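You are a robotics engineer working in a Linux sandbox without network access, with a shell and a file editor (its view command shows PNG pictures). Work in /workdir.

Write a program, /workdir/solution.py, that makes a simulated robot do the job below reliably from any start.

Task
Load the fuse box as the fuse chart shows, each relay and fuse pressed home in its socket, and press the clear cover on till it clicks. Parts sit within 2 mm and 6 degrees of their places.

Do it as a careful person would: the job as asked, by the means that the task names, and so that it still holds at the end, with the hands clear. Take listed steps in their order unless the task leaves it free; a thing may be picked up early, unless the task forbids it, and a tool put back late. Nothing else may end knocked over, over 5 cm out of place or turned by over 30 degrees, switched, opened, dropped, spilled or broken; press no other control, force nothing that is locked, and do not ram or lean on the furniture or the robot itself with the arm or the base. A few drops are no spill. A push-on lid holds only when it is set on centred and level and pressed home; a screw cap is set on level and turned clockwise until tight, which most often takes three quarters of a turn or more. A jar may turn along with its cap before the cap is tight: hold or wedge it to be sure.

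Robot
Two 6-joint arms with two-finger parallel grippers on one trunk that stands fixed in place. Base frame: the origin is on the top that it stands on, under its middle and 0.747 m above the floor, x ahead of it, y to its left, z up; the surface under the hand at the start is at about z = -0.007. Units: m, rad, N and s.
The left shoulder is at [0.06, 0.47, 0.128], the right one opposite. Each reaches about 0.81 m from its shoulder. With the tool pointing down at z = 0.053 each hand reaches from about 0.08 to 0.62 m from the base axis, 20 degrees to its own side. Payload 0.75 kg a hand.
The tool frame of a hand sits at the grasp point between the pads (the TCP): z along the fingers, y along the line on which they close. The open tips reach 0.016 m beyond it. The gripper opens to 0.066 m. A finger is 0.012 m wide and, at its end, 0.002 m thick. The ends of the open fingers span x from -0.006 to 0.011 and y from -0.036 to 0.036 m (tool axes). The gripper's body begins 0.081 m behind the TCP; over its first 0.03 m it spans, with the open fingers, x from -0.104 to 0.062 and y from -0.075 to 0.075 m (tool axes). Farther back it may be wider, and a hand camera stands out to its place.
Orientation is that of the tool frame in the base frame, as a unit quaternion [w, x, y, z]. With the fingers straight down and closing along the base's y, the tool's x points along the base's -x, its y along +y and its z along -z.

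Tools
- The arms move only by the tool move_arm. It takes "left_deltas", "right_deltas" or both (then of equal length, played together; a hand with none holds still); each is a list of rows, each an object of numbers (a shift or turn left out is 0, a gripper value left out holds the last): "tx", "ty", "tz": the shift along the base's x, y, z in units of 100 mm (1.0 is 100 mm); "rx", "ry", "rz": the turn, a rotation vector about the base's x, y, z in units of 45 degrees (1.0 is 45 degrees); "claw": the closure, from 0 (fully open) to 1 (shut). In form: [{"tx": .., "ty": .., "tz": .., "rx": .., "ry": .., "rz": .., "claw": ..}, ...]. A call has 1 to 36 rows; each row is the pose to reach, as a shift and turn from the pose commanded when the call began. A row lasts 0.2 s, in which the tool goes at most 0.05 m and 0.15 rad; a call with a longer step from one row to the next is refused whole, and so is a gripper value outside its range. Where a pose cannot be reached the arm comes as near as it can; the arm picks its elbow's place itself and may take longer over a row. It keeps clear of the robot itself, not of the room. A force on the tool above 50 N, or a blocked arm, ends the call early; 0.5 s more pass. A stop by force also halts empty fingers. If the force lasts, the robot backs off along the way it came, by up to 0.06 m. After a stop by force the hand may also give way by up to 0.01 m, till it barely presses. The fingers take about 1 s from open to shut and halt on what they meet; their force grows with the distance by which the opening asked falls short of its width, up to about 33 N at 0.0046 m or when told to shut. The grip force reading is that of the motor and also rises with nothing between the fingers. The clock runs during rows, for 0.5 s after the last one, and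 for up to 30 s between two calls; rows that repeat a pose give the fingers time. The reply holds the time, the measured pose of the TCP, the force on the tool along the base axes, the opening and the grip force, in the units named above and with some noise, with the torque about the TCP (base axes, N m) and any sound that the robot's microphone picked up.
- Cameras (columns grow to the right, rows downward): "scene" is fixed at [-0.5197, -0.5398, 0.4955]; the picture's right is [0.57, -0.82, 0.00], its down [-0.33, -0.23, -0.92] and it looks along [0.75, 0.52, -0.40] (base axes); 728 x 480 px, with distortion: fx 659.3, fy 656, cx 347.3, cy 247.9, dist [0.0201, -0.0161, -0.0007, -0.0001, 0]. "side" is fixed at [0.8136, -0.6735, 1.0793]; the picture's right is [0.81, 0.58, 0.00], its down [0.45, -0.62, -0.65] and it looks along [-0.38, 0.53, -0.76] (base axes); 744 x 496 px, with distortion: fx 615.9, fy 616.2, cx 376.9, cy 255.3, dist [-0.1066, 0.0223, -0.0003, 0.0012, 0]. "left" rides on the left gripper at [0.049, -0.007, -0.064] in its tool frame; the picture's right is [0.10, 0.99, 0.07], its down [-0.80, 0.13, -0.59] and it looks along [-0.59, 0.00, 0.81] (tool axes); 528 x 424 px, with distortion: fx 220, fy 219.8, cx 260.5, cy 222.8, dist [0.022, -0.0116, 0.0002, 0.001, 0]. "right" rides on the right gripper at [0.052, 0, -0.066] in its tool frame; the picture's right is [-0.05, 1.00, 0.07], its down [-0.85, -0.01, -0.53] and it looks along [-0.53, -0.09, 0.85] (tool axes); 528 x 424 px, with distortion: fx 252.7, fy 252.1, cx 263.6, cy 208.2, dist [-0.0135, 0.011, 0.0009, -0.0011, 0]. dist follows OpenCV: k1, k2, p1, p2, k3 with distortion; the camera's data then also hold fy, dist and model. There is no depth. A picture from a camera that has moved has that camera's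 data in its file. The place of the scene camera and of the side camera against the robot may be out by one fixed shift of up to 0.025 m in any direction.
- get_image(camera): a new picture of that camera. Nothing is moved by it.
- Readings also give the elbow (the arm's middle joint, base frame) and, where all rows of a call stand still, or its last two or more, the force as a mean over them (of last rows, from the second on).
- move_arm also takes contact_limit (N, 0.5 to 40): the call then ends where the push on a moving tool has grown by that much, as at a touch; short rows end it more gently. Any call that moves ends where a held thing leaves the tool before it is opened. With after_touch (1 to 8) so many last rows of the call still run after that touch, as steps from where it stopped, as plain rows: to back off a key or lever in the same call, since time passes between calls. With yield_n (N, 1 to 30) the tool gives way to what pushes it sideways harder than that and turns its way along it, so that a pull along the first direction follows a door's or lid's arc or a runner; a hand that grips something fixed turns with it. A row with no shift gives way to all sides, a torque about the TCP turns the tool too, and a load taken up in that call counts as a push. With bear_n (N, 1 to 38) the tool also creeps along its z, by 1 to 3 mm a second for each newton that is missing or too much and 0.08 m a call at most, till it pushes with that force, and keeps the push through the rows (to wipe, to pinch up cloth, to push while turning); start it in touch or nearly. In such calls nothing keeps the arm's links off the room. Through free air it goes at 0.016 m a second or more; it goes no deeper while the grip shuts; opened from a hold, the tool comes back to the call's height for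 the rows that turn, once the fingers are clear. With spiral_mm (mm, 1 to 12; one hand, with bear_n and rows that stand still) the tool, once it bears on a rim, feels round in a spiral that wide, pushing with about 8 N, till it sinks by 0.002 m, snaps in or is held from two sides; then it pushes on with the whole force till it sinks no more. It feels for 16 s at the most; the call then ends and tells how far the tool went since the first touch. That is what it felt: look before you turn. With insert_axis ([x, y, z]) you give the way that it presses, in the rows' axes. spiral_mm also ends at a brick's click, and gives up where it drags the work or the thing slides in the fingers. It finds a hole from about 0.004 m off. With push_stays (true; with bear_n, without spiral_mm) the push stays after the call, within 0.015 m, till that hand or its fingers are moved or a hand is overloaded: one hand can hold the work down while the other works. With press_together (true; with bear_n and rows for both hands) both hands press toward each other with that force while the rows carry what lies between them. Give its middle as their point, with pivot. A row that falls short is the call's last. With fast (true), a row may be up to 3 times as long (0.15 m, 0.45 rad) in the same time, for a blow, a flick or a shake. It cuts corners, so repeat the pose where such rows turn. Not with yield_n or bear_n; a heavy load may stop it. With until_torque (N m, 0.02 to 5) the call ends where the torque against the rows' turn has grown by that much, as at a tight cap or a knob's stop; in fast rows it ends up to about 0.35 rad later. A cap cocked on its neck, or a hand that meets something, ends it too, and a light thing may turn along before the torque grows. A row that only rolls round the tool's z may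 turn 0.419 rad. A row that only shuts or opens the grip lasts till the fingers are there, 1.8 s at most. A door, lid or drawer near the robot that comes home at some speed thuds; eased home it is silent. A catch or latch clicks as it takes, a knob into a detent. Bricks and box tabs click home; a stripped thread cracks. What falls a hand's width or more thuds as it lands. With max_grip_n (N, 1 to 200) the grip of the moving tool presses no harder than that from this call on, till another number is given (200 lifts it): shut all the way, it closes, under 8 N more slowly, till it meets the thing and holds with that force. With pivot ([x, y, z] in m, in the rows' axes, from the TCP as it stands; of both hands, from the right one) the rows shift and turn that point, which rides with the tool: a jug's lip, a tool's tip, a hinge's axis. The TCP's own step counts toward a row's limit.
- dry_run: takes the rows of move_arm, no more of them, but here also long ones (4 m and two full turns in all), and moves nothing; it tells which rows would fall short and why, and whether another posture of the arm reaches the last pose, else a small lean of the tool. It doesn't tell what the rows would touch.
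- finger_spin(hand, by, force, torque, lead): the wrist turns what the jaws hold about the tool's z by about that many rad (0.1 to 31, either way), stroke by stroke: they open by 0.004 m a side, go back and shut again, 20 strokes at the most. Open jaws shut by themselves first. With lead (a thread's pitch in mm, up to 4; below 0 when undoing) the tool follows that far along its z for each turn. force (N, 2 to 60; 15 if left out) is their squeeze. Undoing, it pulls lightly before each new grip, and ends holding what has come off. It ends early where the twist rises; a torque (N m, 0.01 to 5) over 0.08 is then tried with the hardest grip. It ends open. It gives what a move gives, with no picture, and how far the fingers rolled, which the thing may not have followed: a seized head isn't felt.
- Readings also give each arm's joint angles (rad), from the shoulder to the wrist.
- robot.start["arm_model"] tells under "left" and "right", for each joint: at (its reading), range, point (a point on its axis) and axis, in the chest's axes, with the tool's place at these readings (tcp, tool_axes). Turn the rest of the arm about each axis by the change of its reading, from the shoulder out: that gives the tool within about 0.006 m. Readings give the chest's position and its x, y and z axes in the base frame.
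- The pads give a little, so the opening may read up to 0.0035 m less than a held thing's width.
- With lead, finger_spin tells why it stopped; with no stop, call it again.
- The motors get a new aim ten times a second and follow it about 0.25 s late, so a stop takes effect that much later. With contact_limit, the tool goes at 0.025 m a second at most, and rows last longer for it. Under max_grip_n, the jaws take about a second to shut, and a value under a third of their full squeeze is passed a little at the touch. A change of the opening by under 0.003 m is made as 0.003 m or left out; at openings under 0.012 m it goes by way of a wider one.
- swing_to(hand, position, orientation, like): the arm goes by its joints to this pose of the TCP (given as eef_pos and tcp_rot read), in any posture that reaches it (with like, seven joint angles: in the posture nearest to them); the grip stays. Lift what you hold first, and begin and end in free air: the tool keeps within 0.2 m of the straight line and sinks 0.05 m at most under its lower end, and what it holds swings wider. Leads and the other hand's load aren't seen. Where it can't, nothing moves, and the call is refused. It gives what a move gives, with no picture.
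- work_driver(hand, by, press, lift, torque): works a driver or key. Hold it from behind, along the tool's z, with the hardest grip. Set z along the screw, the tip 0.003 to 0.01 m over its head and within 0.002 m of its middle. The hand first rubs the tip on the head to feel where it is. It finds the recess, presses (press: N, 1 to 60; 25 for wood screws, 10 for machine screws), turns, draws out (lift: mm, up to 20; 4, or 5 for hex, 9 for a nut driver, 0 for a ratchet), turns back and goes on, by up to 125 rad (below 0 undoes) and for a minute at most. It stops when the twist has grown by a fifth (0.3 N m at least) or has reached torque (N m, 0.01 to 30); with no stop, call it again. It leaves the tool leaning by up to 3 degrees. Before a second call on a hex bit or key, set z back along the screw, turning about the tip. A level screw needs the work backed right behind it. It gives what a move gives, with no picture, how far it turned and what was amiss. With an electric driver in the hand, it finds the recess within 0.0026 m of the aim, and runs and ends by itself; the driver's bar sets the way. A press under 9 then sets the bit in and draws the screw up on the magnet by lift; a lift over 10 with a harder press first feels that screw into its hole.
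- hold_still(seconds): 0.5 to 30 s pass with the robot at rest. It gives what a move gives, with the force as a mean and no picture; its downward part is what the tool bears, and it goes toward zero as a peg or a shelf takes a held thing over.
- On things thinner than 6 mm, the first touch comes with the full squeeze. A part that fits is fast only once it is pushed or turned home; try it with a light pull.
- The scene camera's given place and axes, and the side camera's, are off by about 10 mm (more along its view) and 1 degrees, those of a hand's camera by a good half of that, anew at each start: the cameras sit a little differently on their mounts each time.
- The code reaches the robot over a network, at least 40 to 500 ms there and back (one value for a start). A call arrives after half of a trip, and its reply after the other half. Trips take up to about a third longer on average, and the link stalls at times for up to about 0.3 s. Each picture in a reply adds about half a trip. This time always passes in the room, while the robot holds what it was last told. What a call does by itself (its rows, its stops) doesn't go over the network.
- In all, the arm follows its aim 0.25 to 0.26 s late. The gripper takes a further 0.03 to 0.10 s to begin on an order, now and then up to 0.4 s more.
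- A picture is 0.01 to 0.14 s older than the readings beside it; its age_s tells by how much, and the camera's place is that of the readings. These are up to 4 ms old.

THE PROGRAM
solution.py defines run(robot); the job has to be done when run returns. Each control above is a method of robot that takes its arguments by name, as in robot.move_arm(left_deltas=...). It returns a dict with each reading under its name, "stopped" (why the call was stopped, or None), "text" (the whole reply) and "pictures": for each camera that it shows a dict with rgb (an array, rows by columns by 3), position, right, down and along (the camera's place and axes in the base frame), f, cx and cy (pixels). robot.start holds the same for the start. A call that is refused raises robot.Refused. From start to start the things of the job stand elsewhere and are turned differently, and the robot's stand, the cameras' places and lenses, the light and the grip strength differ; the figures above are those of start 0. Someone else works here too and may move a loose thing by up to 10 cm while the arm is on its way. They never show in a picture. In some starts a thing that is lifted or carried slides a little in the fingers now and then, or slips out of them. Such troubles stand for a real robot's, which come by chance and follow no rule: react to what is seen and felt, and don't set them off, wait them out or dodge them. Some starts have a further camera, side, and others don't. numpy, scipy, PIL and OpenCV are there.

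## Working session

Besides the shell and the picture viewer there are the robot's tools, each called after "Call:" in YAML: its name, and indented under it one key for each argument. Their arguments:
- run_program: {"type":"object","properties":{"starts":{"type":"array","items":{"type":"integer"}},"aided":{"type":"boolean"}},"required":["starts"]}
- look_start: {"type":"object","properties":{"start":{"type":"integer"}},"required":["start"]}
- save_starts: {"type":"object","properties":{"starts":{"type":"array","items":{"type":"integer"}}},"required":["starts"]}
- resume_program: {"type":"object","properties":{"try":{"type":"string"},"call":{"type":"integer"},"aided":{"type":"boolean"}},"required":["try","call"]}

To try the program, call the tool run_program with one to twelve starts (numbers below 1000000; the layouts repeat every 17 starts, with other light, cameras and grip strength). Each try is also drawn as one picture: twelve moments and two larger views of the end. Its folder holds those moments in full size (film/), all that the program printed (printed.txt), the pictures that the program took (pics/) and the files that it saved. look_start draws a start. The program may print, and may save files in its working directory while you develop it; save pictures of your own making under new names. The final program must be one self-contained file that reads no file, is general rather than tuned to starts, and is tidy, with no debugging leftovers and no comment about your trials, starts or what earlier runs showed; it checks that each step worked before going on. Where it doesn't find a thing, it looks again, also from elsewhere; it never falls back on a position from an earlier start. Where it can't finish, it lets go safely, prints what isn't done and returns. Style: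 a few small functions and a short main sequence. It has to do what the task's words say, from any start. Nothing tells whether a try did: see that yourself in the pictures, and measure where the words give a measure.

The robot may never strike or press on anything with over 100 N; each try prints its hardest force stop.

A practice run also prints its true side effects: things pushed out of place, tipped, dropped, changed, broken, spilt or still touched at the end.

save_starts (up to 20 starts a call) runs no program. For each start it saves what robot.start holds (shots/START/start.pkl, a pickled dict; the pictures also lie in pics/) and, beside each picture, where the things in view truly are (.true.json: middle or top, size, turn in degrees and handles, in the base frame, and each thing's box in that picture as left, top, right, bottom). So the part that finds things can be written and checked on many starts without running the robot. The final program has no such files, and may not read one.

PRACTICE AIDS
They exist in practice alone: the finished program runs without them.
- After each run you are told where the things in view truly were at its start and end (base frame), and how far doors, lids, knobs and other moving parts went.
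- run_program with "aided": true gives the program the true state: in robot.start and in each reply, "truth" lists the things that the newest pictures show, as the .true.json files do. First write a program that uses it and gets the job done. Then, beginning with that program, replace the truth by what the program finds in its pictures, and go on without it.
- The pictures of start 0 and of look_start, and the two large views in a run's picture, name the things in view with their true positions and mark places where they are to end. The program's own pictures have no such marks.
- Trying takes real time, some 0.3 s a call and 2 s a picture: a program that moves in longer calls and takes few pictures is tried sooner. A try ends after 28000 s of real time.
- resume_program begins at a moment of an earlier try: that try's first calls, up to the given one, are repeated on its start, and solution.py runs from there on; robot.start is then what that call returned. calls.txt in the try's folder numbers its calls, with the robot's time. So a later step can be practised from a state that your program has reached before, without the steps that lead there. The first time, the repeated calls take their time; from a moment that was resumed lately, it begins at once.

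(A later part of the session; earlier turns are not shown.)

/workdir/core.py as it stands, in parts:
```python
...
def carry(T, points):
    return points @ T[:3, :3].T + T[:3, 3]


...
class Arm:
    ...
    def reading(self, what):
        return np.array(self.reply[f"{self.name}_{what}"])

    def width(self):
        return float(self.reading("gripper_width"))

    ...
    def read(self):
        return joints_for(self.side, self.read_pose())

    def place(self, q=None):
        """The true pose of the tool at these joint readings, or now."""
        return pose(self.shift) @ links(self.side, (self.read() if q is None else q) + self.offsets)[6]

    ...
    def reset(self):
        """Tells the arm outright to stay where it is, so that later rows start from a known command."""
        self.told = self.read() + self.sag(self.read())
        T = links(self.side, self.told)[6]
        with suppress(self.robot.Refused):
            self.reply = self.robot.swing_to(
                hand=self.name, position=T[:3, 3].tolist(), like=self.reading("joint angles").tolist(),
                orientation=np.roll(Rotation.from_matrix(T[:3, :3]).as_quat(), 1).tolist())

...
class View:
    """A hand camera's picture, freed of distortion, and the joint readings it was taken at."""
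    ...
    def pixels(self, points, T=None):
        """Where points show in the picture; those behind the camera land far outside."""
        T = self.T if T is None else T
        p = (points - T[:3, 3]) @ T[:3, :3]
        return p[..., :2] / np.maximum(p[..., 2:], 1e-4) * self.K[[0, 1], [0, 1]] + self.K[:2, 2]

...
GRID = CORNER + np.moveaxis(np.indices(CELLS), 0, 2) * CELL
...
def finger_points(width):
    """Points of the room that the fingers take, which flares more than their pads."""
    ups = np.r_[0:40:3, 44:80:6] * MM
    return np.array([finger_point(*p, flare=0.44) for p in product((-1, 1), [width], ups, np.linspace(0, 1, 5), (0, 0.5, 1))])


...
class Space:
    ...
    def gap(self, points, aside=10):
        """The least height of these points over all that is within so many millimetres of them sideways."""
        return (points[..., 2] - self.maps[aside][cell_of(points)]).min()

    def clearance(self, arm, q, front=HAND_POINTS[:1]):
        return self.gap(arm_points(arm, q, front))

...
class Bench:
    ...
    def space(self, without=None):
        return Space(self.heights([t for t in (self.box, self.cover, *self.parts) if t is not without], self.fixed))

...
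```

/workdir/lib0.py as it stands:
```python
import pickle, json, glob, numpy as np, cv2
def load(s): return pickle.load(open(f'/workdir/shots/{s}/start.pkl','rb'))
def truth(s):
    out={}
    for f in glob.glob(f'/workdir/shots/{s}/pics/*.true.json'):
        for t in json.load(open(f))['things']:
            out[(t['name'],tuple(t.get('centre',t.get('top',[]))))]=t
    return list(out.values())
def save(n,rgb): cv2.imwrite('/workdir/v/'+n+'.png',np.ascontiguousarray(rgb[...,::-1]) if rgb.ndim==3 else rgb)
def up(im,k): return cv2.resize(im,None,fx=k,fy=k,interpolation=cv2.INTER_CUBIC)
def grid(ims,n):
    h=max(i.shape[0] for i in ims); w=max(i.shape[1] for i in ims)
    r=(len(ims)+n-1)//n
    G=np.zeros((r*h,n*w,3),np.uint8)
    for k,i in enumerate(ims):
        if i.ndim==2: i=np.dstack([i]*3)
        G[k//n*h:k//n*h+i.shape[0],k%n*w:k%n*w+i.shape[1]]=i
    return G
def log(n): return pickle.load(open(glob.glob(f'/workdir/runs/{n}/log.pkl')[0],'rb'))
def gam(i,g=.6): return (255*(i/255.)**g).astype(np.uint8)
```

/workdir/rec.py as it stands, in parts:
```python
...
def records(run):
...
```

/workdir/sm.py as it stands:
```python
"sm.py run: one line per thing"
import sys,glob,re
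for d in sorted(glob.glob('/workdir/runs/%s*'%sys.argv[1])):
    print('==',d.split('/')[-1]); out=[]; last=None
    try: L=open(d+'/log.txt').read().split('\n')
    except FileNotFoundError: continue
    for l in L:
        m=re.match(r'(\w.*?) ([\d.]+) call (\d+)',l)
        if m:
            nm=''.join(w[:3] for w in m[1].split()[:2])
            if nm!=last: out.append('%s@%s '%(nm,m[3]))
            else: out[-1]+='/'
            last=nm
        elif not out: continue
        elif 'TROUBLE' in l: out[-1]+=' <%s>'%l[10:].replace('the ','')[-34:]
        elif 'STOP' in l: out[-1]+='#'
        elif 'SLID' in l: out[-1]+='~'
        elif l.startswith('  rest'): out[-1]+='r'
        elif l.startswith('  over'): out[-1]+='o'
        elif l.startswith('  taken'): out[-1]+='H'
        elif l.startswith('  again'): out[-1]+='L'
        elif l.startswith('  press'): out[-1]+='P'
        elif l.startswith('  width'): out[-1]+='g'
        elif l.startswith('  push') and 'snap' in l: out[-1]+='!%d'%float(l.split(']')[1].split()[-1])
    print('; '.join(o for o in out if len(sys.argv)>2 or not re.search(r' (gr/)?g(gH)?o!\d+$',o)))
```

Call:
run_program:
  starts: [48,35,37,46]
  aided: true

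```text
start 48: the program crashed; ended at 90 s after 57 calls; force stops 0; side effects: none; picture: runs/032_start48/film.png
truly, at the start (base frame, m): fuse box middle [0.25, -0.071, 0.013], turned -81.0 degrees; power relay middle [0.312, 0.254, 0.01], turned 155.0 degrees; micro relay middle [0.367, 0.205, -0.002], turned -28.0 degrees; power relay middle [0.131, 0.27, 0.012], turned 160.0 degrees; micro relay middle [0.236, 0.304, 0.009], turned -92.0 degrees; power relay middle [0.189, 0.355, 0.002], turned 110.0 degrees; large blade fuse middle [0.053, 0.322, -0.005], turned -137.0 degrees; large blade fuse middle [0.106, 0.17, -0.005], turned 1.0 degrees; large blade fuse middle [0.373, 0.086, -0.005], turned 70.0 degrees; large blade fuse middle [0.087, -0.007, -0.005], turned -140.0 degrees; large blade fuse middle [0.375, -0.113, -0.005], turned -170.0 degrees; small blade fuse middle [0.206, -0.569, -0.007], turned 179.0 degrees; small blade fuse middle [0.229, -0.298, 0.003], turned -68.0 degrees; small blade fuse middle [0.141, -0.074, -0.007], turned -66.0 degrees; small blade fuse middle [0.05, -0.143, -0.007], turned -142.0 degrees; small blade fuse middle [0.217, -0.387, 0.003], turned 57.0 degrees
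truly, at the end (base frame, m): fuse box middle [0.25, -0.071, 0.013], turned -81.0 degrees; power relay middle [0.312, 0.254, 0.01], turned 155.0 degrees; micro relay middle [0.367, 0.205, -0.002], turned -28.0 degrees; power relay middle [0.131, 0.27, 0.012], turned 160.0 degrees; micro relay middle [0.236, 0.304, 0.009], turned -92.0 degrees; power relay middle [0.189, 0.355, 0.002], turned 110.0 degrees; large blade fuse middle [0.053, 0.322, -0.005], turned -137.0 degrees; large blade fuse middle [0.106, 0.17, -0.005], turned 1.0 degrees; large blade fuse middle [0.373, 0.086, -0.005], turned 70.0 degrees; large blade fuse middle [0.087, -0.007, -0.005], turned -140.0 degrees; large blade fuse middle [0.375, -0.113, -0.005], turned -170.0 degrees; small blade fuse middle [0.206, -0.569, -0.007], turned 179.0 degrees; small blade fuse middle [0.229, -0.298, 0.003], turned -68.0 degrees; small blade fuse middle [0.141, -0.074, -0.007], turned -66.0 degrees; small blade fuse middle [0.05, -0.143, -0.007], turned -142.0 degrees; small blade fuse middle [0.217, -0.387, 0.003], turned 57.0 degrees
Traceback (most recent call last):
  File "solution.py", line 3, in run
    def run(robot): full(robot,tries=7,stop=False)
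                    ~~~~^^^^^^^^^^^^^^^^^^^^^^^^^^
  File "/workdir/ex.py", line 47, in full
    r=Rec(robot); b=set_up([Arm(r,h) for h in ('left','right')]); anchor(b); keep(b)
                    ~~~~~~^^^^^^^^^^^^^^^^^^^^^^^^^^^^^^^^^^^^^^
  File "/workdir/core.py", line 1364, in set_up
    views[arm] = survey(space, arm)
                 ~~~~~~^^^^^^^^^^^^
  File "/workdir/core.py", line 1345, in survey
    return [space.look(arm, np.array([x, y * arm.side, 0]), 0.27, wish) for x, y in SURVEY]
            ~~~~~~~~~~^^^^^^^^^^^^^^^^^^^^^^^^^^^^^^^^^^^^^^^^^^^^^^^^^
  File "/workdir/core.py", line 595, in look
    self.travel(arm, T, OPEN)
    ~~~~~~~~~~~^^^^^^^^^^^^^^
  File "/workdir/core.py", line 573, in travel
    arm.play(goals + goals[-1:], width=width)
    ~~~~~~~~^^^^^^^^^^^^^^^^^^^^^^^^^^^^^^^^^
  File "/workdir/core.py", line 197, in play
    raise Trouble(f"the {self.name} arm stopped: {why}")
core.Trouble: the right arm stopped: out of reach

start 35: the program ran to its end; ended at 1720 s after 1370 calls; force stops 0; side effects: none; picture: runs/032_start35/film.png
truly, at the start (base frame, m): fuse box middle [0.269, -0.03, 0.017], turned -81.0 degrees; power relay middle [0.187, 0.103, 0.007], turned -59.0 degrees; micro relay middle [0.441, 0.146, 0.004], turned -162.0 degrees; power relay middle [0.227, 0.342, 0.007], turned -135.0 degrees; micro relay middle [0.348, 0.209, 0.013], turned 120.0 degrees; power relay middle [0.454, 0.009, 0.007], turned 43.0 degrees; large blade fuse middle [0.317, 0.334, 0.01], turned -30.0 degrees; large blade fuse middle [0.221, 0.184, 0.01], turned -81.0 degrees; large blade fuse middle [0.186, 0.249, 0.005], turned -99.0 degrees; large blade fuse middle [0.317, 0.132, 0.01], turned 128.0 degrees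; large blade fuse middle [0.414, 0.247, 0.001], turned 26.0 degrees; small blade fuse middle [0.077, -0.335, -0.001], turned -101.0 degrees; small blade fuse middle [0.24, -0.357, 0.009], turned 2.0 degrees; small blade fuse middle [0.313, -0.272, -0.001], turned 9.0 degrees; small blade fuse middle [0.37, -0.054, -0.001], turned -162.0 degrees; small blade fuse middle [0.261, -0.191, -0.001], turned -51.0 degrees
truly, at the end (base frame, m): fuse box middle [0.268, -0.03, 0.017], turned -81.0 degrees; power relay middle [0.308, -0.024, 0.045], turned -81.0 degrees; micro relay middle [0.314, -0.06, 0.045], turned -81.0 degrees; power relay middle [0.32, -0.096, 0.046], turned -81.0 degrees; micro relay middle [0.303, 0.013, 0.045], turned -81.0 degrees; power relay middle [0.297, 0.048, 0.046], turned -81.0 degrees; large blade fuse middle [0.256, 0.042, 0.042], turned -81.0 degrees; large blade fuse middle [0.262, 0.006, 0.042], turned -81.0 degrees; large blade fuse middle [0.268, -0.03, 0.042], turned -81.0 degrees; large blade fuse middle [0.274, -0.066, 0.042], turned -81.0 degrees; large blade fuse middle [0.279, -0.102, 0.042], turned -81.0 degrees; small blade fuse middle [0.219, 0.038, 0.035], turned 99.0 degrees; small blade fuse middle [0.055, -0.018, -0.001], turned 41.0 degrees; small blade fuse middle [0.233, -0.05, 0.035], turned 99.0 degrees; small blade fuse middle [0.238, -0.08, 0.036], turned -81.0 degrees; small blade fuse middle [0.242, -0.11, 0.035], turned 99.0 degrees
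calibration rms 0.23 24
roll [-0.3  0.2 -0.8] 3.4
roll [ 0.1  0.3 -0.7] 2.8
A step failed: the red small fuse did not go into its place
A step failed: the left arm stopped: stopped in row 21 (left hand): the held thing le
A step failed: the green small fuse did not sit right in the fingers
A step failed: the green small fuse did not sit right in the fingers
A step failed: the right arm stopped: stopped in row 20 (right hand): the held thing 
A step failed: the right arm stopped: out of reach
A step failed: the right arm stopped: out of reach
Not done: green small fuse, cover
time 1719.7

start 37: the program crashed; ended at 76 s after 57 calls; force stops 0; side effects: none; picture: runs/032_start37/film.png
truly, at the start (base frame, m): fuse box middle [0.278, -0.058, 0.013], turned -86.0 degrees; power relay middle [0.305, 0.102, 0.005], turned -30.0 degrees; micro relay middle [0.168, 0.149, 0.0], turned 83.0 degrees; power relay middle [0.228, 0.355, 0.003], turned 75.0 degrees; micro relay middle [0.42, 0.133, 0.0], turned -102.0 degrees; power relay middle [0.17, 0.1, 0.003], turned 148.0 degrees; large blade fuse middle [0.045, 0.273, -0.004], turned 60.0 degrees; large blade fuse middle [0.392, 0.198, -0.004], turned 83.0 degrees; large blade fuse middle [0.223, 0.093, -0.004], turned 43.0 degrees; large blade fuse middle [0.335, 0.416, -0.004], turned 161.0 degrees; large blade fuse middle [0.158, 0.017, -0.004], turned -41.0 degrees; small blade fuse middle [0.456, -0.124, -0.005], turned 99.0 degrees; small blade fuse middle [0.153, -0.19, -0.005], turned -168.0 degrees; small blade fuse middle [0.373, 0.033, -0.005], turned 66.0 degrees; small blade fuse middle [0.405, -0.143, -0.005], turned 1.0 degrees; small blade fuse middle [0.173, -0.064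, -0.005], turned 86.0 degrees
truly, at the end (base frame, m): fuse box middle [0.278, -0.058, 0.013], turned -86.0 degrees; power relay middle [0.305, 0.102, 0.005], turned -30.0 degrees; micro relay middle [0.168, 0.149, 0.0], turned 83.0 degrees; power relay middle [0.228, 0.355, 0.003], turned 75.0 degrees; micro relay middle [0.42, 0.133, 0.0], turned -102.0 degrees; power relay middle [0.17, 0.1, 0.003], turned 148.0 degrees; large blade fuse middle [0.045, 0.273, -0.004], turned 60.0 degrees; large blade fuse middle [0.392, 0.198, -0.004], turned 83.0 degrees; large blade fuse middle [0.223, 0.093, -0.004], turned 43.0 degrees; large blade fuse middle [0.335, 0.416, -0.004], turned 161.0 degrees; large blade fuse middle [0.158, 0.017, -0.004], turned -41.0 degrees; small blade fuse middle [0.456, -0.124, -0.005], turned 99.0 degrees; small blade fuse middle [0.153, -0.19, -0.005], turned -168.0 degrees; small blade fuse middle [0.373, 0.033, -0.005], turned 66.0 degrees; small blade fuse middle [0.405, -0.143, -0.005], turned 1.0 degrees; small blade fuse middle [0.173, -0.064, -0.005], turned 86.0 degrees
Traceback (most recent call last):
  File "solution.py", line 3, in run
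    def run(robot): full(robot,tries=7,stop=False)
                    ~~~~^^^^^^^^^^^^^^^^^^^^^^^^^^
  File "/workdir/ex.py", line 47, in full
    r=Rec(robot); b=set_up([Arm(r,h) for h in ('left','right')]); anchor(b); keep(b)
                    ~~~~~~^^^^^^^^^^^^^^^^^^^^^^^^^^^^^^^^^^^^^^
  File "/workdir/core.py", line 1364, in set_up
    views[arm] = survey(space, arm)
                 ~~~~~~^^^^^^^^^^^^
  File "/workdir/core.py", line 1345, in survey
    return [space.look(arm, np.array([x, y * arm.side, 0]), 0.27, wish) for x, y in SURVEY]
            ~~~~~~~~~~^^^^^^^^^^^^^^^^^^^^^^^^^^^^^^^^^^^^^^^^^^^^^^^^^
  File "/workdir/core.py", line 595, in look
    self.travel(arm, T, OPEN)
    ~~~~~~~~~~~^^^^^^^^^^^^^^
  File "/workdir/core.py", line 573, in travel
    arm.play(goals + goals[-1:], width=width)
    ~~~~~~~~^^^^^^^^^^^^^^^^^^^^^^^^^^^^^^^^^
  File "/workdir/core.py", line 197, in play
    raise Trouble(f"the {self.name} arm stopped: {why}")
core.Trouble: the right arm stopped: out of reach

start 46: the program crashed; ended at 73 s after 58 calls; force stops 0; side effects: none; picture: runs/032_start46/film.png
truly, at the start (base frame, m): fuse box middle [0.243, 0.087, 0.02], turned -92.0 degrees; power relay middle [0.485, 0.404, 0.009], turned -163.0 degrees; micro relay middle [0.475, 0.32, 0.006], turned 39.0 degrees; power relay middle [0.219, 0.286, 0.009], turned -22.0 degrees; micro relay middle [0.503, 0.221, 0.006], turned -118.0 degrees; power relay middle [0.41, 0.466, 0.009], turned 22.0 degrees; large blade fuse middle [0.509, 0.127, 0.002], turned -159.0 degrees; large blade fuse middle [0.389, 0.334, 0.018], turned -120.0 degrees; large blade fuse middle [0.295, 0.427, 0.012], turned 86.0 degrees; large blade fuse middle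 [0.308, 0.309, 0.026], turned 176.0 degrees; large blade fuse middle [0.178, 0.281, 0.002], turned 70.0 degrees; small blade fuse middle [0.519, 0.014, 0.001], turned -1.0 degrees; small blade fuse middle [0.485, -0.195, 0.001], turned 21.0 degrees; small blade fuse middle [0.238, -0.2, 0.011], turned -149.0 degrees; small blade fuse middle [0.388, 0.044, 0.001], turned -104.0 degrees; small blade fuse middle [0.451, 0.021, 0.001], turned -123.0 degrees
truly, at the end (base frame, m): fuse box middle [0.243, 0.087, 0.02], turned -92.0 degrees; power relay middle [0.485, 0.404, 0.009], turned -163.0 degrees; micro relay middle [0.475, 0.32, 0.006], turned 39.0 degrees; power relay middle [0.219, 0.286, 0.009], turned -22.0 degrees; micro relay middle [0.503, 0.221, 0.006], turned -118.0 degrees; power relay middle [0.41, 0.466, 0.009], turned 22.0 degrees; large blade fuse middle [0.509, 0.127, 0.002], turned -159.0 degrees; large blade fuse middle [0.389, 0.334, 0.018], turned -120.0 degrees; large blade fuse middle [0.295, 0.427, 0.012], turned 86.0 degrees; large blade fuse middle [0.308, 0.309, 0.026], turned 176.0 degrees; large blade fuse middle [0.178, 0.281, 0.002], turned 70.0 degrees; small blade fuse middle [0.519, 0.014, 0.001], turned -1.0 degrees; small blade fuse middle [0.485, -0.195, 0.001], turned 21.0 degrees; small blade fuse middle [0.238, -0.2, 0.011], turned -149.0 degrees; small blade fuse middle [0.388, 0.044, 0.001], turned -104.0 degrees; small blade fuse middle [0.451, 0.021, 0.001], turned -123.0 degrees
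Traceback (most recent call last):
  File "solution.py", line 3, in run
    def run(robot): full(robot,tries=7,stop=False)
                    ~~~~^^^^^^^^^^^^^^^^^^^^^^^^^^
  File "/workdir/ex.py", line 47, in full
    r=Rec(robot); b=set_up([Arm(r,h) for h in ('left','right')]); anchor(b); keep(b)
                    ~~~~~~^^^^^^^^^^^^^^^^^^^^^^^^^^^^^^^^^^^^^^
  File "/workdir/core.py", line 1364, in set_up
    views[arm] = survey(space, arm)
                 ~~~~~~^^^^^^^^^^^^
  File "/workdir/core.py", line 1345, in survey
    return [space.look(arm, np.array([x, y * arm.side, 0]), 0.27, wish) for x, y in SURVEY]
            ~~~~~~~~~~^^^^^^^^^^^^^^^^^^^^^^^^^^^^^^^^^^^^^^^^^^^^^^^^^
  File "/workdir/core.py", line 595, in look
    self.travel(arm, T, OPEN)
    ~~~~~~~~~~~^^^^^^^^^^^^^^
  File "/workdir/core.py", line 573, in travel
    arm.play(goals + goals[-1:], width=width)
    ~~~~~~~~^^^^^^^^^^^^^^^^^^^^^^^^^^^^^^^^^
  File "/workdir/core.py", line 197, in play
    raise Trouble(f"the {self.name} arm stopped: {why}")
core.Trouble: the right arm stopped: out of reach
```

```bash
cd /workdir && export OMP_NUM_THREADS=1 && for s in 48 37 46; do tail -2 runs/032_start$s/log.txt | cut -c1-400; done; python sm.py 032_start35; grep -n "STOP\|TROUBLE" runs/032_start35/log.txt | cut -c1-330; cat lg.sh
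```

```text
  STOP None ["right hand out of reach, approached as far as the arm can: row 9 (row 9: the arm would meet the robot's body; short by 0.029 m and 0.087 rad)"]
  STOP None ["right hand out of reach, approached as far as the arm can: row 9 (row 9: the arm would meet the robot's body; short by 0.026 m and 0.052 rad)"]
  STOP None ["right hand out of reach, approached as far as the arm can: row 10 (row 10: the arm would meet the robot's body; short by 0.015 m and 0.035 rad)"]
== 032_start35
blapow@206 ggH~oo!35; redsma@588 ggHooo <all fuse did not go into its place>/r# <commanded pose is now measured one>/L/#gr/ggHo!23; gresma@988 g < fuse did not sit right in fingers>/g < fuse did not sit right in fingers>/g# <commanded pose is now measured one>/L/L/# <right arm stopped: out of reach>/# <right arm stopped: out of reach>
1:  STOP None ["right hand out of reach, approached as far as the arm can: row 9 (row 9: the arm would meet the robot's body; short by 0.027 m and 0.087 rad)"]
449:  TROUBLE the red small fuse did not go into its place
452:  STOP stopped in row 21 (left hand): the held thing left the tool; the commanded pose is now the measured one []
453:  TROUBLE the left arm stopped: stopped in row 21 (left hand): the held thing left the tool; the commanded pose is now the measured one
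629:  STOP None ["right hand out of reach, approached as far as the arm can: row 8 (row 8: the arm would meet the robot's body; short by 0.002 m and 0.052 rad)"]
677:  TROUBLE the green small fuse did not sit right in the fingers
686:  TROUBLE the green small fuse did not sit right in the fingers
699:  STOP stopped in row 20 (right hand): the held thing left the tool; the commanded pose is now the measured one []
700:  TROUBLE the right arm stopped: stopped in row 20 (right hand): the held thing left the tool; the commanded pose is now the measured one
724:  STOP None ["right hand out of reach, approached as far as the arm can: row 7 (row 7: the arm would meet the robot's body; short by 0.013 m and 0.0 rad)"]
725:  TROUBLE the right arm stopped: out of reach
731:  STOP None ["right hand out of reach, approached as far as the arm can: row 7 (row 7: the arm would meet the robot's body; short by 0.01 m and 0.0 rad)"]
732:  TROUBLE the right arm stopped: out of reach
#!/bin/bash
# lg.sh run_start call lines [exclude-regex]
grep -v -E "spare|hone|${4:-xxxx}" /workdir/runs/$1/log.txt | grep -A$3 -m1 "call $2\$" | sed -E 's/ +/ /g; s/\[ /[/g; s/ \]/]/g; s/\. / /g; s/\.\]/]/g' | cut -c1-130
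```

```bash
cd /workdir && export OMP_NUM_THREADS=1 && cat > a.py <<'E'
from dev import *
for run in ('032_start48','032_start37','032_start46','032_start35'):
    print(run); prev=None
    for n,(name,kw,r) in enumerate(records(run)):
        if name=='move_arm' and isinstance(r,dict):
            if 'out of reach' in r['text']:
                h='right' if 'right_deltas' in kw else 'left'; d=kw[h+'_deltas']
                print(n,h,np.array(prev[h+'_eef_pos']),np.array(r[h+'_eef_pos']),len(d),np.array(prev[h+'_eef_pos'])+[d[-1][k]/10 for k in('tx','ty','tz')],np.array(r[h+'_tcp_rot']))
            prev=r
E
python a.py
```

```text
032_start48
55 right [ 0.0934 -0.2607  0.1918] [-0.0308 -0.1455  0.2168] 10 [-0.0339 -0.1402  0.1882] [-0.013  0.765 -0.634  0.109]
032_start37
55 right [ 0.0879 -0.2649  0.1933] [-0.0327 -0.1573  0.1982] 10 [-0.0353 -0.1334  0.1889] [ 0.026  0.766 -0.629  0.131]
032_start46
56 right [ 0.0882 -0.2616  0.197 ] [-0.0309 -0.1439  0.24  ] 12 [-0.0367 -0.131   0.1904] [-0.003  0.765 -0.636  0.099]
032_start35
55 right [ 0.0909 -0.2633  0.1949] [-0.0306 -0.1468  0.2147] 10 [-0.0362 -0.1431  0.1911] [-0.012  0.764 -0.635  0.111]
930 right [-0.0324 -0.3058  0.0438] [-0.027  -0.3438  0.053 ] 9 [-0.0247 -0.3528  0.0528] [-0.276 -0.601  0.73  -0.174]
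1153 right [ 0.0654 -0.0254  0.1166] [ 0.0644 -0.028   0.0604] 11 [ 0.0661 -0.0277  0.0044] [-0.307  0.384  0.856  0.16 ]
1166 right [ 0.0624 -0.0216  0.1182] [ 0.0611 -0.0214  0.0658] 11 [ 0.0586 -0.0261  0.018 ] [-0.188  0.855 -0.369 -0.311]
```

```bash
cd /workdir && export OMP_NUM_THREADS=1 && ./lg.sh 032_start35 588 50 "push [123]" ; echo; ./lg.sh 032_start35 988 32
```

```text
red small fuse 866.2 call 588
 examine 0.92 [0.1 -0.2 -0.4] [-0 100 0] z 0.13
 examine 0.85 [-0.5 0.1 0.2] [0 100 0] z 0.53
 examine 0.9 [-0 0.1 0.9] [0 100 0] z 0.99
 examine 0.89 [0 0.4 1.7] [0 100 0] z 0.85
 tones [23, 23, 49, 69]
 examine 0.89 [-0 0.1 0.6] [0 100 -0] z 1.47
dry
dry
dry
dry
dry
dry
dry
dry
dry
dry
dry
dry
dry
dry
dry
dry
dry
dry
dry
dry
dry
 grip right axis 2 cost 8.94 5.0 lean 15.0 A 11.0
 hover 0.87 0.8 [0.4 0.3 -0] [0 -1 -0.7] 
 down [-0.2 -1.1 0.7] [1.9 1.2 14]
 width -0.74 21.8
 hold 0.95 0.0 | true [1 -1 0] tilt 90/90
 hold 0.91 0.5 | true [1 -2 -1] tilt 14/14
 meet [172.8 1.6 118.6] 0.25 2.62 118.83
 both 0.46 [-0.1 -3 -0.2] 0.49 [1.3 0 0.1] | true [0 1 -1] tilt 14/15
 down [0.6 0.1 -0.8] [-0.1 0.1 3.4]
 width -1.14 21.8
 taken 0.42 [-0 3.8 0.3] 0.16
 hold 0.9 0.25 | true [0 -4 -2] tilt 1/0
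 box [-0.9 -0.4 1.1] 0.08 0.68 474
 hold 0.98 0.0 | true [0 -4 -2] tilt 1/0
 box [0.2 -0.2 0.8] -0.04 0.63 811
 over [1.2 0.1 4.1] [0.1 -0.6 -0.2] | box [0 0 -1]
 hold 0.78 0.0 | true [0 -4 -1] tilt 1/1
 box [-0.3 -0.2 1.2] -0.1 0.65 329
 rim [1.8 1.2 6.3] | true [2 -3 0] tilt 1/0 | box [0 0 -1]
 rides 0.65 0.99
 hold 0.97 0.0 | true [0 -4 -1] tilt 1/1
 box [-0.1 -0.2 0.9] 0.03 0.62 357
 over [0.3 0.5 3.7] [0 -0.5 -0] | box [-1 1 -1]

green small fuse 1164.6 call 988
 examine 0.83 [-0.3 0.2 -0.7] [0 100 0] z 9.76
 grip right axis 0 cost 7.36 2.46 lean 25.0 B 11.0
 hover 0.78 0.71 [-0.1 0.1 0.1] [-0.8 -0.6 -0.1] 
 down [-0.6 -0.8 2.5] [-0.5 0.3 1.8]
 width -17.94 17.3
 TROUBLE the green small fuse did not sit right in the fingers
green small fuse 1184.9 call 1002
 examine 0.85 [-4.3 10.9 0.5] [-0 100 0] z 10.26
 grip right axis 0 cost 8.79 3.67 lean 30.01 B 11.0
 hover 0.77 0.62 [-0.1 -0.1 -0] [-0.7 -0 0.1] 
 down [0.1 0.2 0.3] [-3.7 1.3 12.2]
 width -17.94 14.9
 TROUBLE the green small fuse did not sit right in the fingers
green small fuse 1202.0 call 1014
 examine 0.87 [1.8 -7.2 -0.3] [0 100 0] z 9.93
 grip right axis 0 cost 6.97 2.26 lean 50.01 B 11.0
 hover 0.87 0.82 [-0.2 0.1 -0.3] [1 -0.4 0.8] 
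 down [1.1 -0.7 2.8] [-1.4 2 0.6]
 width -1.14 22.0
 hold 0.93 0.0 | true [1 -1 1] tilt 90/90
 STOP stopped in row 20 (right hand): the held thing left the tool; the commanded pose is now the measured one []
 TROUBLE the right arm stopped: stopped in row 20 (right hand): the held thing left the tool; the commanded pose is now the measur
green small fuse 1232.8 call 1035
 again
 box [3.2 -6.3 0.5] -0.21 0.76 1348
settle 0.69 [-3.1 -1.3 0.6]
settle 0.76 [1 -0 0]
rack [np.float64(0.15), np.float64(0.64)] [1 -0.5 -0.1]
settle 0.53 [1.8 -3.3 0]
rack [np.float64(0.19), np.float64(0.78)] [-0.1 0.8 0.9]
green small fuse 1287.7 call 1091
 again
```

```bash
cd /workdir && export OMP_NUM_THREADS=1 && cat > a.py <<'E'
from dev import *
import glob,json
I=[]
for s in range(20):
    f=glob.glob('shots/%d/pics/000_side.png'%s)
    if f:
        j=json.load(open(f[0][:-3]+'json')); print(s,np.array(j['position']),end='; ')
        I.append((s,cv2.resize(cv2.imread(f[0]),(495,330))))
I=[cv2.putText(i,str(s),(5,25),0,.9,(0,255,255),2) for s,i in I]
while len(I)%4: I.append(I[0]*0)
cv2.imwrite('v/p.png',np.vstack([np.hstack(I[k:k+4]) for k in range(0,min(len(I),12),4)]))
E
python a.py
```

```text
0 [ 0.8136 -0.6735  1.0793]; 1 [-0.0679 -0.0064  1.0619]; 2 [-0.1514 -0.8849  0.9878]; 3 [-0.671   0.9718  1.2615]; 4 [-0.0211 -0.3595  1.0768]; 5 [-0.4029 -0.7228  1.043 ]; 6 [-0.4327 -0.6706  1.1239]; 7 [-0.3777  0.6053  0.6257]; 8 [-0.2171  0.6827  1.1444]; 9 [ 1.1878 -0.3591  0.9822]; 10 [-0.5288  1.3729  1.1741]; 11 [-0.1802  0.6051  1.1927]; 12 [-0.458  -0.7707  0.7978]; 13 [-0.3969  0.5756  0.3715]; 14 [ 0.059  -0.9807  0.4556]; 15 [-0.0447 -0.2334  1.063 ]; 16 [-0.3045  0.9094  1.5116]; 17 [ 0.8937 -0.1347  0.8227]; 18 [-0.0464 -0.0709  1.0702]; 19 [-0.422  -0.6105  1.0747]; 
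```

View /workdir/v/p.png

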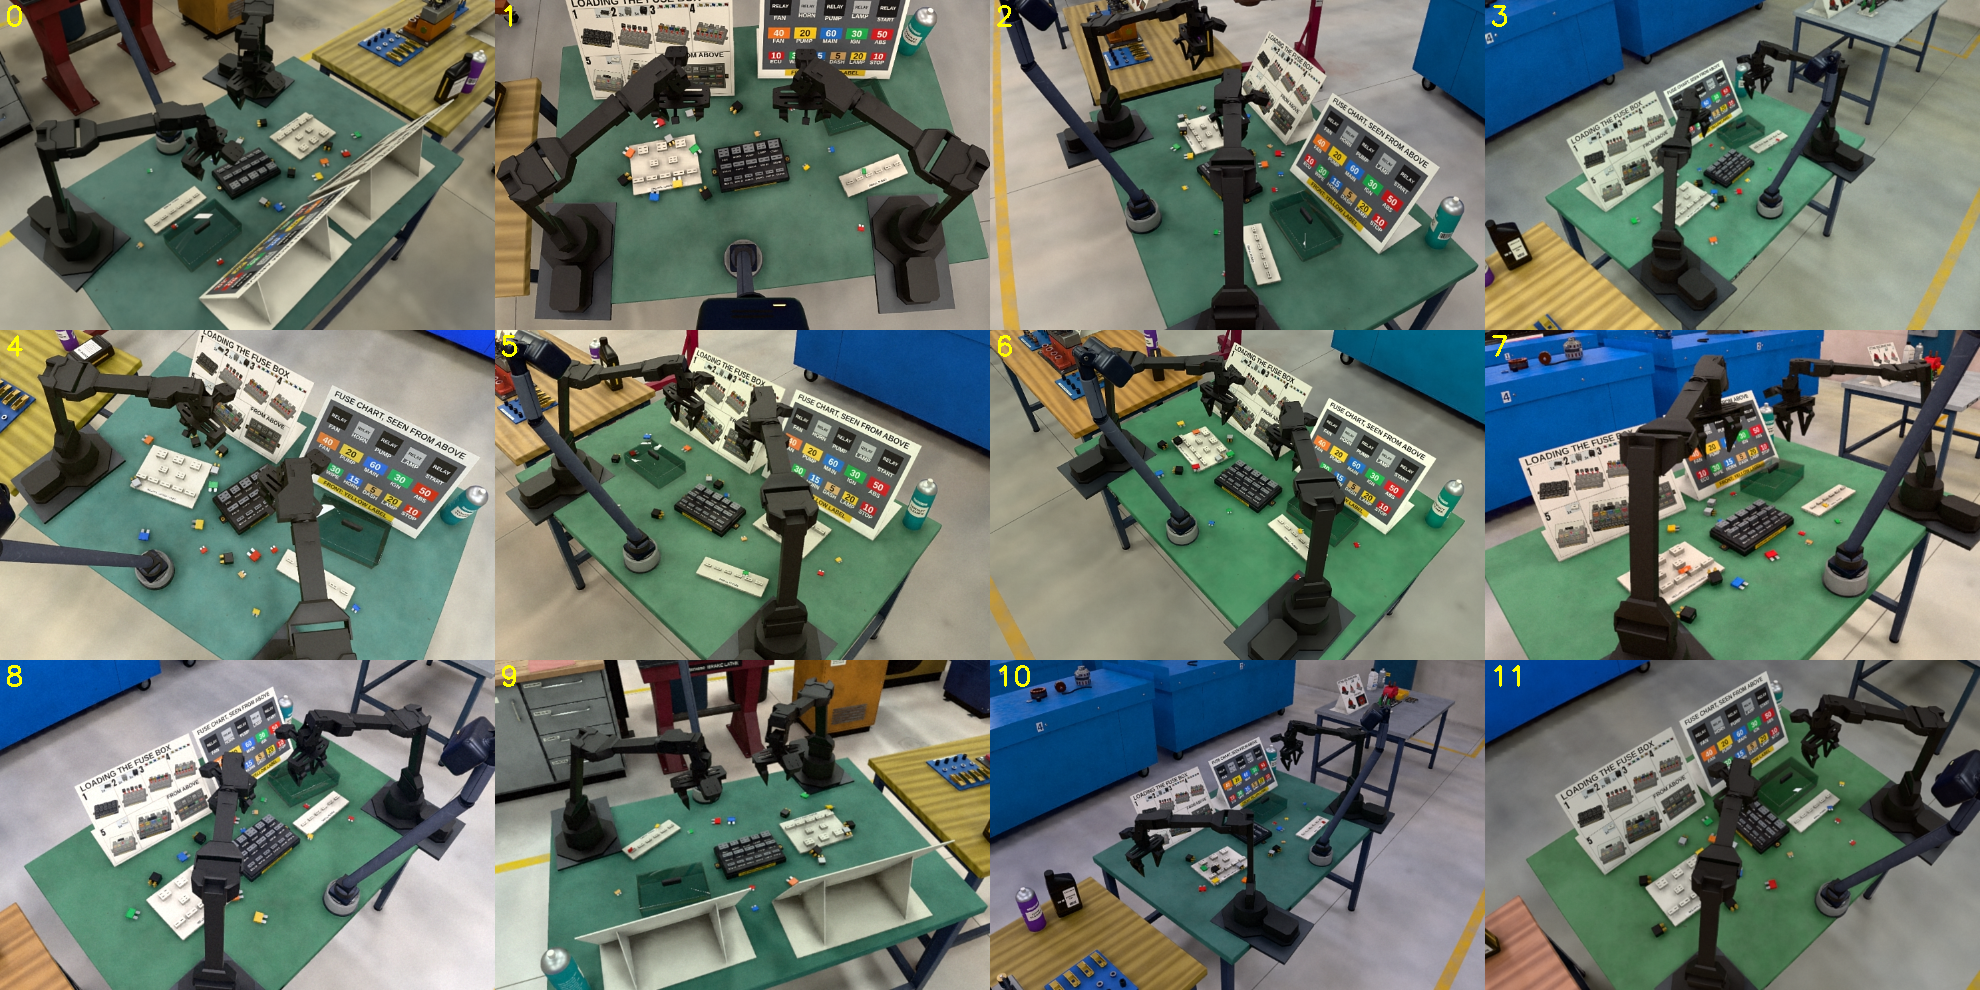

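```bash
cd /workdir && export OMP_NUM_THREADS=1 && cat sv2.py | head -30; cat > a.py <<'E'
from dev import *
D=pickle.load(open('/tmp/taken.pkl','rb')); print(len(D),type(D[0]),[type(x).__name__ for x in (D[0].values() if isinstance(D[0],dict) else D[0])], list(D[0]) if isinstance(D[0],dict) else '')
E
python a.py; python sv2.py 6 1 032_start35:988:1035:'*'
```

```text
"sv2.py cols zoom run:a:b:glob ..."
import sys,glob,cv2,numpy as np
from lib0 import save,grid
cols,k=int(sys.argv[1]),float(sys.argv[2]); ims=[]
for s in sys.argv[3:]:
    run,a,b,gl=s.split(':')
    fs=sorted(f for g in gl.split(',') for f in glob.glob('/workdir/runs/%s/snaps/%s.jpg'%(run,g)) if int(a)<=int(f.split('/')[-1][:4])<=int(b))
    I=[cv2.resize(cv2.imread(f)[...,::-1],(int(320*k),)*2,interpolation=cv2.INTER_AREA) for f in fs]
    ims+=I+[I[0]*0]*(-len(I)%cols)
save('p',grid(ims,cols))
236 <class 'dict'> ['str', 'View', 'View', 'ndarray', 'ndarray', 'ndarray', 'Part', 'ndarray', 'float', 'ndarray', 'float'] ['id', 'v0', 'v1', 'T', 'Tg', 'fit', 'th', 'err', 'sure', 'd', 'rot']
```

View /workdir/v/p.png

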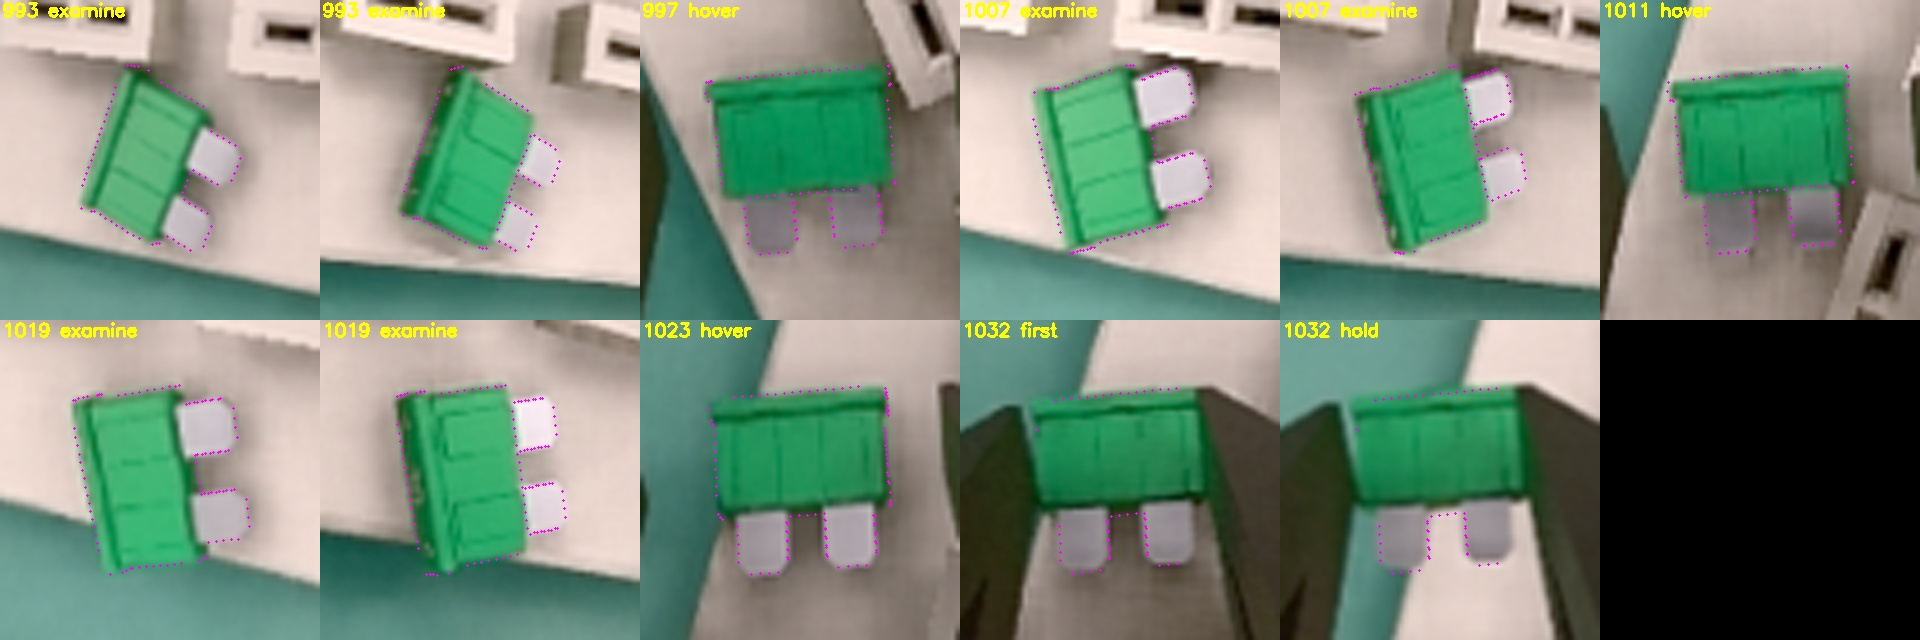

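```bash
cd /workdir && export OMP_NUM_THREADS=1 && grep -A32 -m1 "call 988\$" runs/032_start35/log.txt | grep -E "hone|down|width|hover" | sed -E 's/ +/ /g'; cat > a.py <<'E'
import glob,re,numpy as np
R=[]
for f in sorted(glob.glob('/workdir/runs/0[23][0129]*/log.txt')):
    if f.split('/')[-2]<'029': continue
    g=None
    for l in open(f):
        m=re.match(r'(\w.*?) ([\d.]+) call (\d+)',l)
        if m: nm,c=m[1],m[3]
        if l.startswith('  grip'): g=l.split()
        if l.startswith('  down'): d=[float(x) for x in re.findall(r'-?\d+\.\d*',l)]
        if l.startswith('  width') and g:
            R.append((f.split('/')[-2],c,nm,g[3],float(g[8]),d,float(l.split()[1]))); g=None
S=[r for r in R if 'small' in r[2]]
print(len(R),len(S))
z=np.array([r[5][2] for r in S]); print(np.percentile(z,[1,5,25,50,75,90,95,99]))
for r in R:
    if r[6]<-3 or r[6]>2 or 'small' in r[2] and r[5][2]>1.5: print(*r)
E
python a.py; grep -c "left the tool" runs/0{29,30,31,32}*/log.txt | grep -v ":0"
```

```text
 hone [-0.8 -0.6 -0.1] [0.5 1.5 5.1]
 hover 0.78 0.71 [-0.1 0.1 0.1] [-0.8 -0.6 -0.1] 
 hone [-0.5 -0.8 2.4] [-1.4 2.2 17.2]
 hone [-0.5 -0.8 2.3] [-4.2 0.3 25. ]
 down [-0.6 -0.8 2.5] [-0.5 0.3 1.8]
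 width -17.94 17.3
 hone [-0.7 -0. 0.1] [-0.3 2.3 3.6]
 hover 0.77 0.62 [-0.1 -0.1 -0. ] [-0.7 -0. 0.1] 
 hone [0.1 0.2 0.3] [-3.7 1.3 12.2]
 down [0.1 0.2 0.3] [-3.7 1.3 12.2]
 width -17.94 14.9
 hone [ 1. -0.4 0.8] [-2.2 2.3 13.4]
 hover 0.87 0.82 [-0.2 0.1 -0.3] [ 1. -0.4 0.8] 
 hone [ 1.1 -0.6 2.4] [-2.5 2.7 17.7]
 hone [ 1.2 -0.9 2.9] [-0.6 4.3 8.2]
 hone [ 1.2 -0.8 2.7] [-0.4 3. 17. ]
 hone [ 1. -0.6 2.3] [-1.9 2.5 19.8]
 down [ 1.1 -0.7 2.8] [-1.4 2. 0.6]
 width -1.14 22.0
306 122
[-0.679 -0.295  0.3    0.7    1.     1.39   1.695  2.479]
029_start22 607 green small fuse 0 25.0 [-0.2, 1.1, 1.6, 2.2, 5.1, 0.9] -1.02
030_start19 678 green small fuse 0 25.05 [0.6, -0.8, 2.4, 1.6, 1.8, 2.4] -1.3
030_start20 1026 blue small fuse 0 40.02 [2.6, 0.1, 1.8, 0.5, -0.7, -4.1] -1.11
030_start25 761 tan small fuse 0 5.86 [-0.1, -0.7, 1.7, 1.9, 0.3, 13.2] -1.37
031_start27 643 red small fuse 0 20.01 [0.0, 1.1, 2.1, -0.1, -2.2, 3.1] -1.22
031_start28 769 tan small fuse 0 15.0 [0.2, -0.1, 1.6, -1.0, -2.6, 12.5] -1.18
031_start32 688 green small fuse 0 25.0 [-0.6, 0.3, 1.7, -0.2, 0.9, 1.1] -1.43
031_start33 788 tan small fuse 0 24.96 [1.2, -0.2, 1.6, 10.1, 3.6, 7.9] -1.25
032_start35 988 green small fuse 0 25.0 [-0.6, -0.8, 2.5, -0.5, 0.3, 1.8] -17.94
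032_start35 1002 green small fuse 0 30.01 [0.1, 0.2, 0.3, -3.7, 1.3, 12.2] -17.94
032_start35 1014 green small fuse 0 50.01 [1.1, -0.7, 2.8, -1.4, 2.0, 0.6] -1.14
runs/030_start20/log.txt:2
runs/031_start32/log.txt:2
runs/032_start35/log.txt:4
```

```bash
cd /workdir && export OMP_NUM_THREADS=1; cat > a.py <<'E'
from dev import *
for run in ('032_start35','030_start20','031_start32'):
    last=None; k=0
    for n,(name,kw,r) in enumerate(records(run)):
        if not isinstance(r,dict): continue
        if name=='move_arm' and r['stopped'] and 'left the tool' in r['stopped']:
            h='right' if 'right_deltas' in kw else 'left'
            print(run,n,h,len(kw[h+'_deltas']),r['stopped'][:20],np.array(prev[h+'_eef_pos']),np.array(r[h+'_eef_pos']),r.get('heard')); k=n+140
        if name=='move_arm': prev=r
        if r.get('truth'):
            now=[tuple(t['centre']) for t in r['truth'] if 'small' in t['name']]
            last=last or set()
            new=[c for c in now if c[2]<.02 and min([norm(np.subtract(c,d)) for d in last]+[1])>.004]
            if n<k and new: print('   ',n,new)
            last|=set(now)
E
python a.py
```

```text
032_start35 708 left 31 stopped in row 21 (l [0.1909 0.0391 0.1609] [0.0514 0.0548 0.2196] thud, thud
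    708 [(-0.023, -0.37, -0.001)]
032_start35 1033 right 31 stopped in row 20 (r [ 0.2251 -0.3393  0.0546] [ 0.0111 -0.1241  0.1685] thud, thud
    1033 [(0.055, -0.018, -0.001)]
030_start20 1603 right 31 stopped in row 7 (ri [ 0.2518 -0.089   0.0673] [ 0.2533 -0.09    0.0665] None
031_start32 947 right 16 stopped in row 5 (ri [ 0.4089 -0.3022  0.1036] [ 0.3858 -0.2607  0.1797] None
```

```bash
cd /workdir && export OMP_NUM_THREADS=1 && sed -n 60,80p dev.py; cat > a.py <<'E'
from dev import *
b=pickle.load(open('runs/032_start35/s988.pkl','rb')); A={a.name:a for a in b.arms}; a=A['right']; p=b.parts[11]; sp=b.space(p); I=[]
for n,(name,kw,r) in enumerate(records('032_start35')):
    if n>1032: break
    if n<985 or not isinstance(r,dict): continue
    if name=='move_arm':
        for x in A.values(): x.reply=r
        T=a.place()
        if T[2,3]<.04:
            f=carry(T,finger_points(a.width()))
            print(n,'w %.1f'%(a.width()*1e3),'gap',np.array([sp.gap(f,k) for k in (0,2,4)]).round(4)*1e3,'low %.1f'%((f[:,2].min()-b.table-.01*b.scale)*1e3),'hand %.1f'%(sp.clearance(a,a.read())*1e3),a.reading('contact_force'),a.reading('wrist_torque'))
    if name=='get_image' and n in (991,997,1011,1023,1030):
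        v=View(a,r['pictures']['right']); H=sp.maps[0]; e=(H-ndimage.minimum_filter(H,3))>.003
        im=up(v.rgb,1.25)
        for u in v.pixels(np.c_[GRID[e],H[e]]): cv2.circle(im,tuple(np.int32(np.clip(u*1.25,-9,999))),0,(255,0,255),-1)
        I.append(im)
save('p',grid(I,3))
E
python a.py
```

```text
    for n,(name,kw,r) in enumerate(records(run)):
        if not isinstance(r,dict): continue
        if name=='get_image' and kw['camera'] in A: V.append(View(A[kw['camera']],r['pictures'][kw['camera']])); V[-1].n=n
        elif 'left_eef_pos' in r:
            for a in A.values(): a.reply=r
    return V
def overlay(v,pts,u,n=(160,120),k=5,g=.7):
    n=np.array(n); im=up(cv2.getRectSubPix(lib0.gam(v.rgb,g),tuple(n.tolist()),tuple(np.clip(u,0,np.array(v.size)-1).tolist())),k)
    for P,c in zip(pts,((255,0,255),(255,255,0),(0,255,255))):
        for p in v.pixels(P): cv2.circle(im,tuple(np.int32(np.clip((p-u+n/2)*k-.5,-1e4,1e4).round()).tolist()),1,c,-1)
    return im
996 w 29.0 gap [ 2.5  0.4 -1.8] low 5.9 hand 68.6 [0.5 1.5 5.1] [-0.08  0.15  0.02]
998 w 29.0 gap [ 2.2  0.1 -2. ] low 5.7 hand 68.5 [-1.4  2.2 17.2] [-0.33  0.42  0.02]
999 w 29.0 gap [ 2.2  0.1 -2.1] low 5.6 hand 68.0 [-4.2  0.3 25. ] [-0.26  0.36 -0.15]
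1000 w 28.7 gap [ 2.4  0.2 -1.9] low 5.8 hand 68.4 [-0.5  0.3  1.8] [ 0.04 -0.01  0.06]
1001 w 0.0 gap [ 2.2  0.  -1.1] low 6.7 hand 68.5 [-2.2 -1.2  2.5] [-0.06  0.09 -0.11]
1002 w 29.0 gap [ 1.3 -0.9 -0.9] low 6.9 hand 70.3 [0.4 2.4 1.9] [-0.05  0.04 -0.1 ]
1010 w 29.0 gap [ 0.5 -1.5 -1.5] low 6.1 hand 63.3 [-0.3  2.3  3.6] [-0.08  0.09  0.01]
1012 w 29.4 gap [-0.9 -2.8 -2.8] low 4.9 hand 61.6 [-3.7  1.3 12.2] [-0.29  0.19 -0.04]
1013 w 0.0 gap [ 0.5 -1.4 -3.3] low 4.5 hand 58.7 [-5.4 -1.  12.1] [-0.23  0.08 -0.09]
1014 w 28.0 gap [-1.3 -3.2 -3.2] low 4.5 hand 59.9 [1.5 2.3 4.7] [-0.09  0.03 -0.13]
1022 w 29.4 gap [ 0.4 -2.3 -2.3] low 5.4 hand 7.0 [-2.2  2.3 13.4] [-0.08  0.33 -0.02]
1024 w 29.0 gap [ 0.1 -2.5 -2.5] low 5.2 hand 5.9 [-2.5  2.7 17.7] [-0.15  0.26 -0.08]
1025 w 29.0 gap [ 0.5 -2.2 -2.2] low 5.5 hand 8.0 [-0.6  4.3  8.2] [-0.34  0.14  0.13]
1026 w 29.0 gap [ 0.3 -2.4 -2.4] low 5.4 hand 7.1 [-0.4  3.  17. ] [-0.21  0.2  -0.14]
1027 w 29.0 gap [ 0.1 -2.5 -2.5] low 5.0 hand 5.5 [-1.9  2.5 19.8] [-0.06  0.28 -0.19]
1028 w 29.0 gap [ 0.6 -1.9 -1.9] low 5.5 hand 5.6 [-1.4  2.   0.6] [ 0.08  0.14 -0.08]
1029 w 16.8 gap [ 0.   0.  -1.7] low 5.9 hand 5.8 [-1.   0.7 -0.4] [ 0.02  0.06 -0.08]
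```

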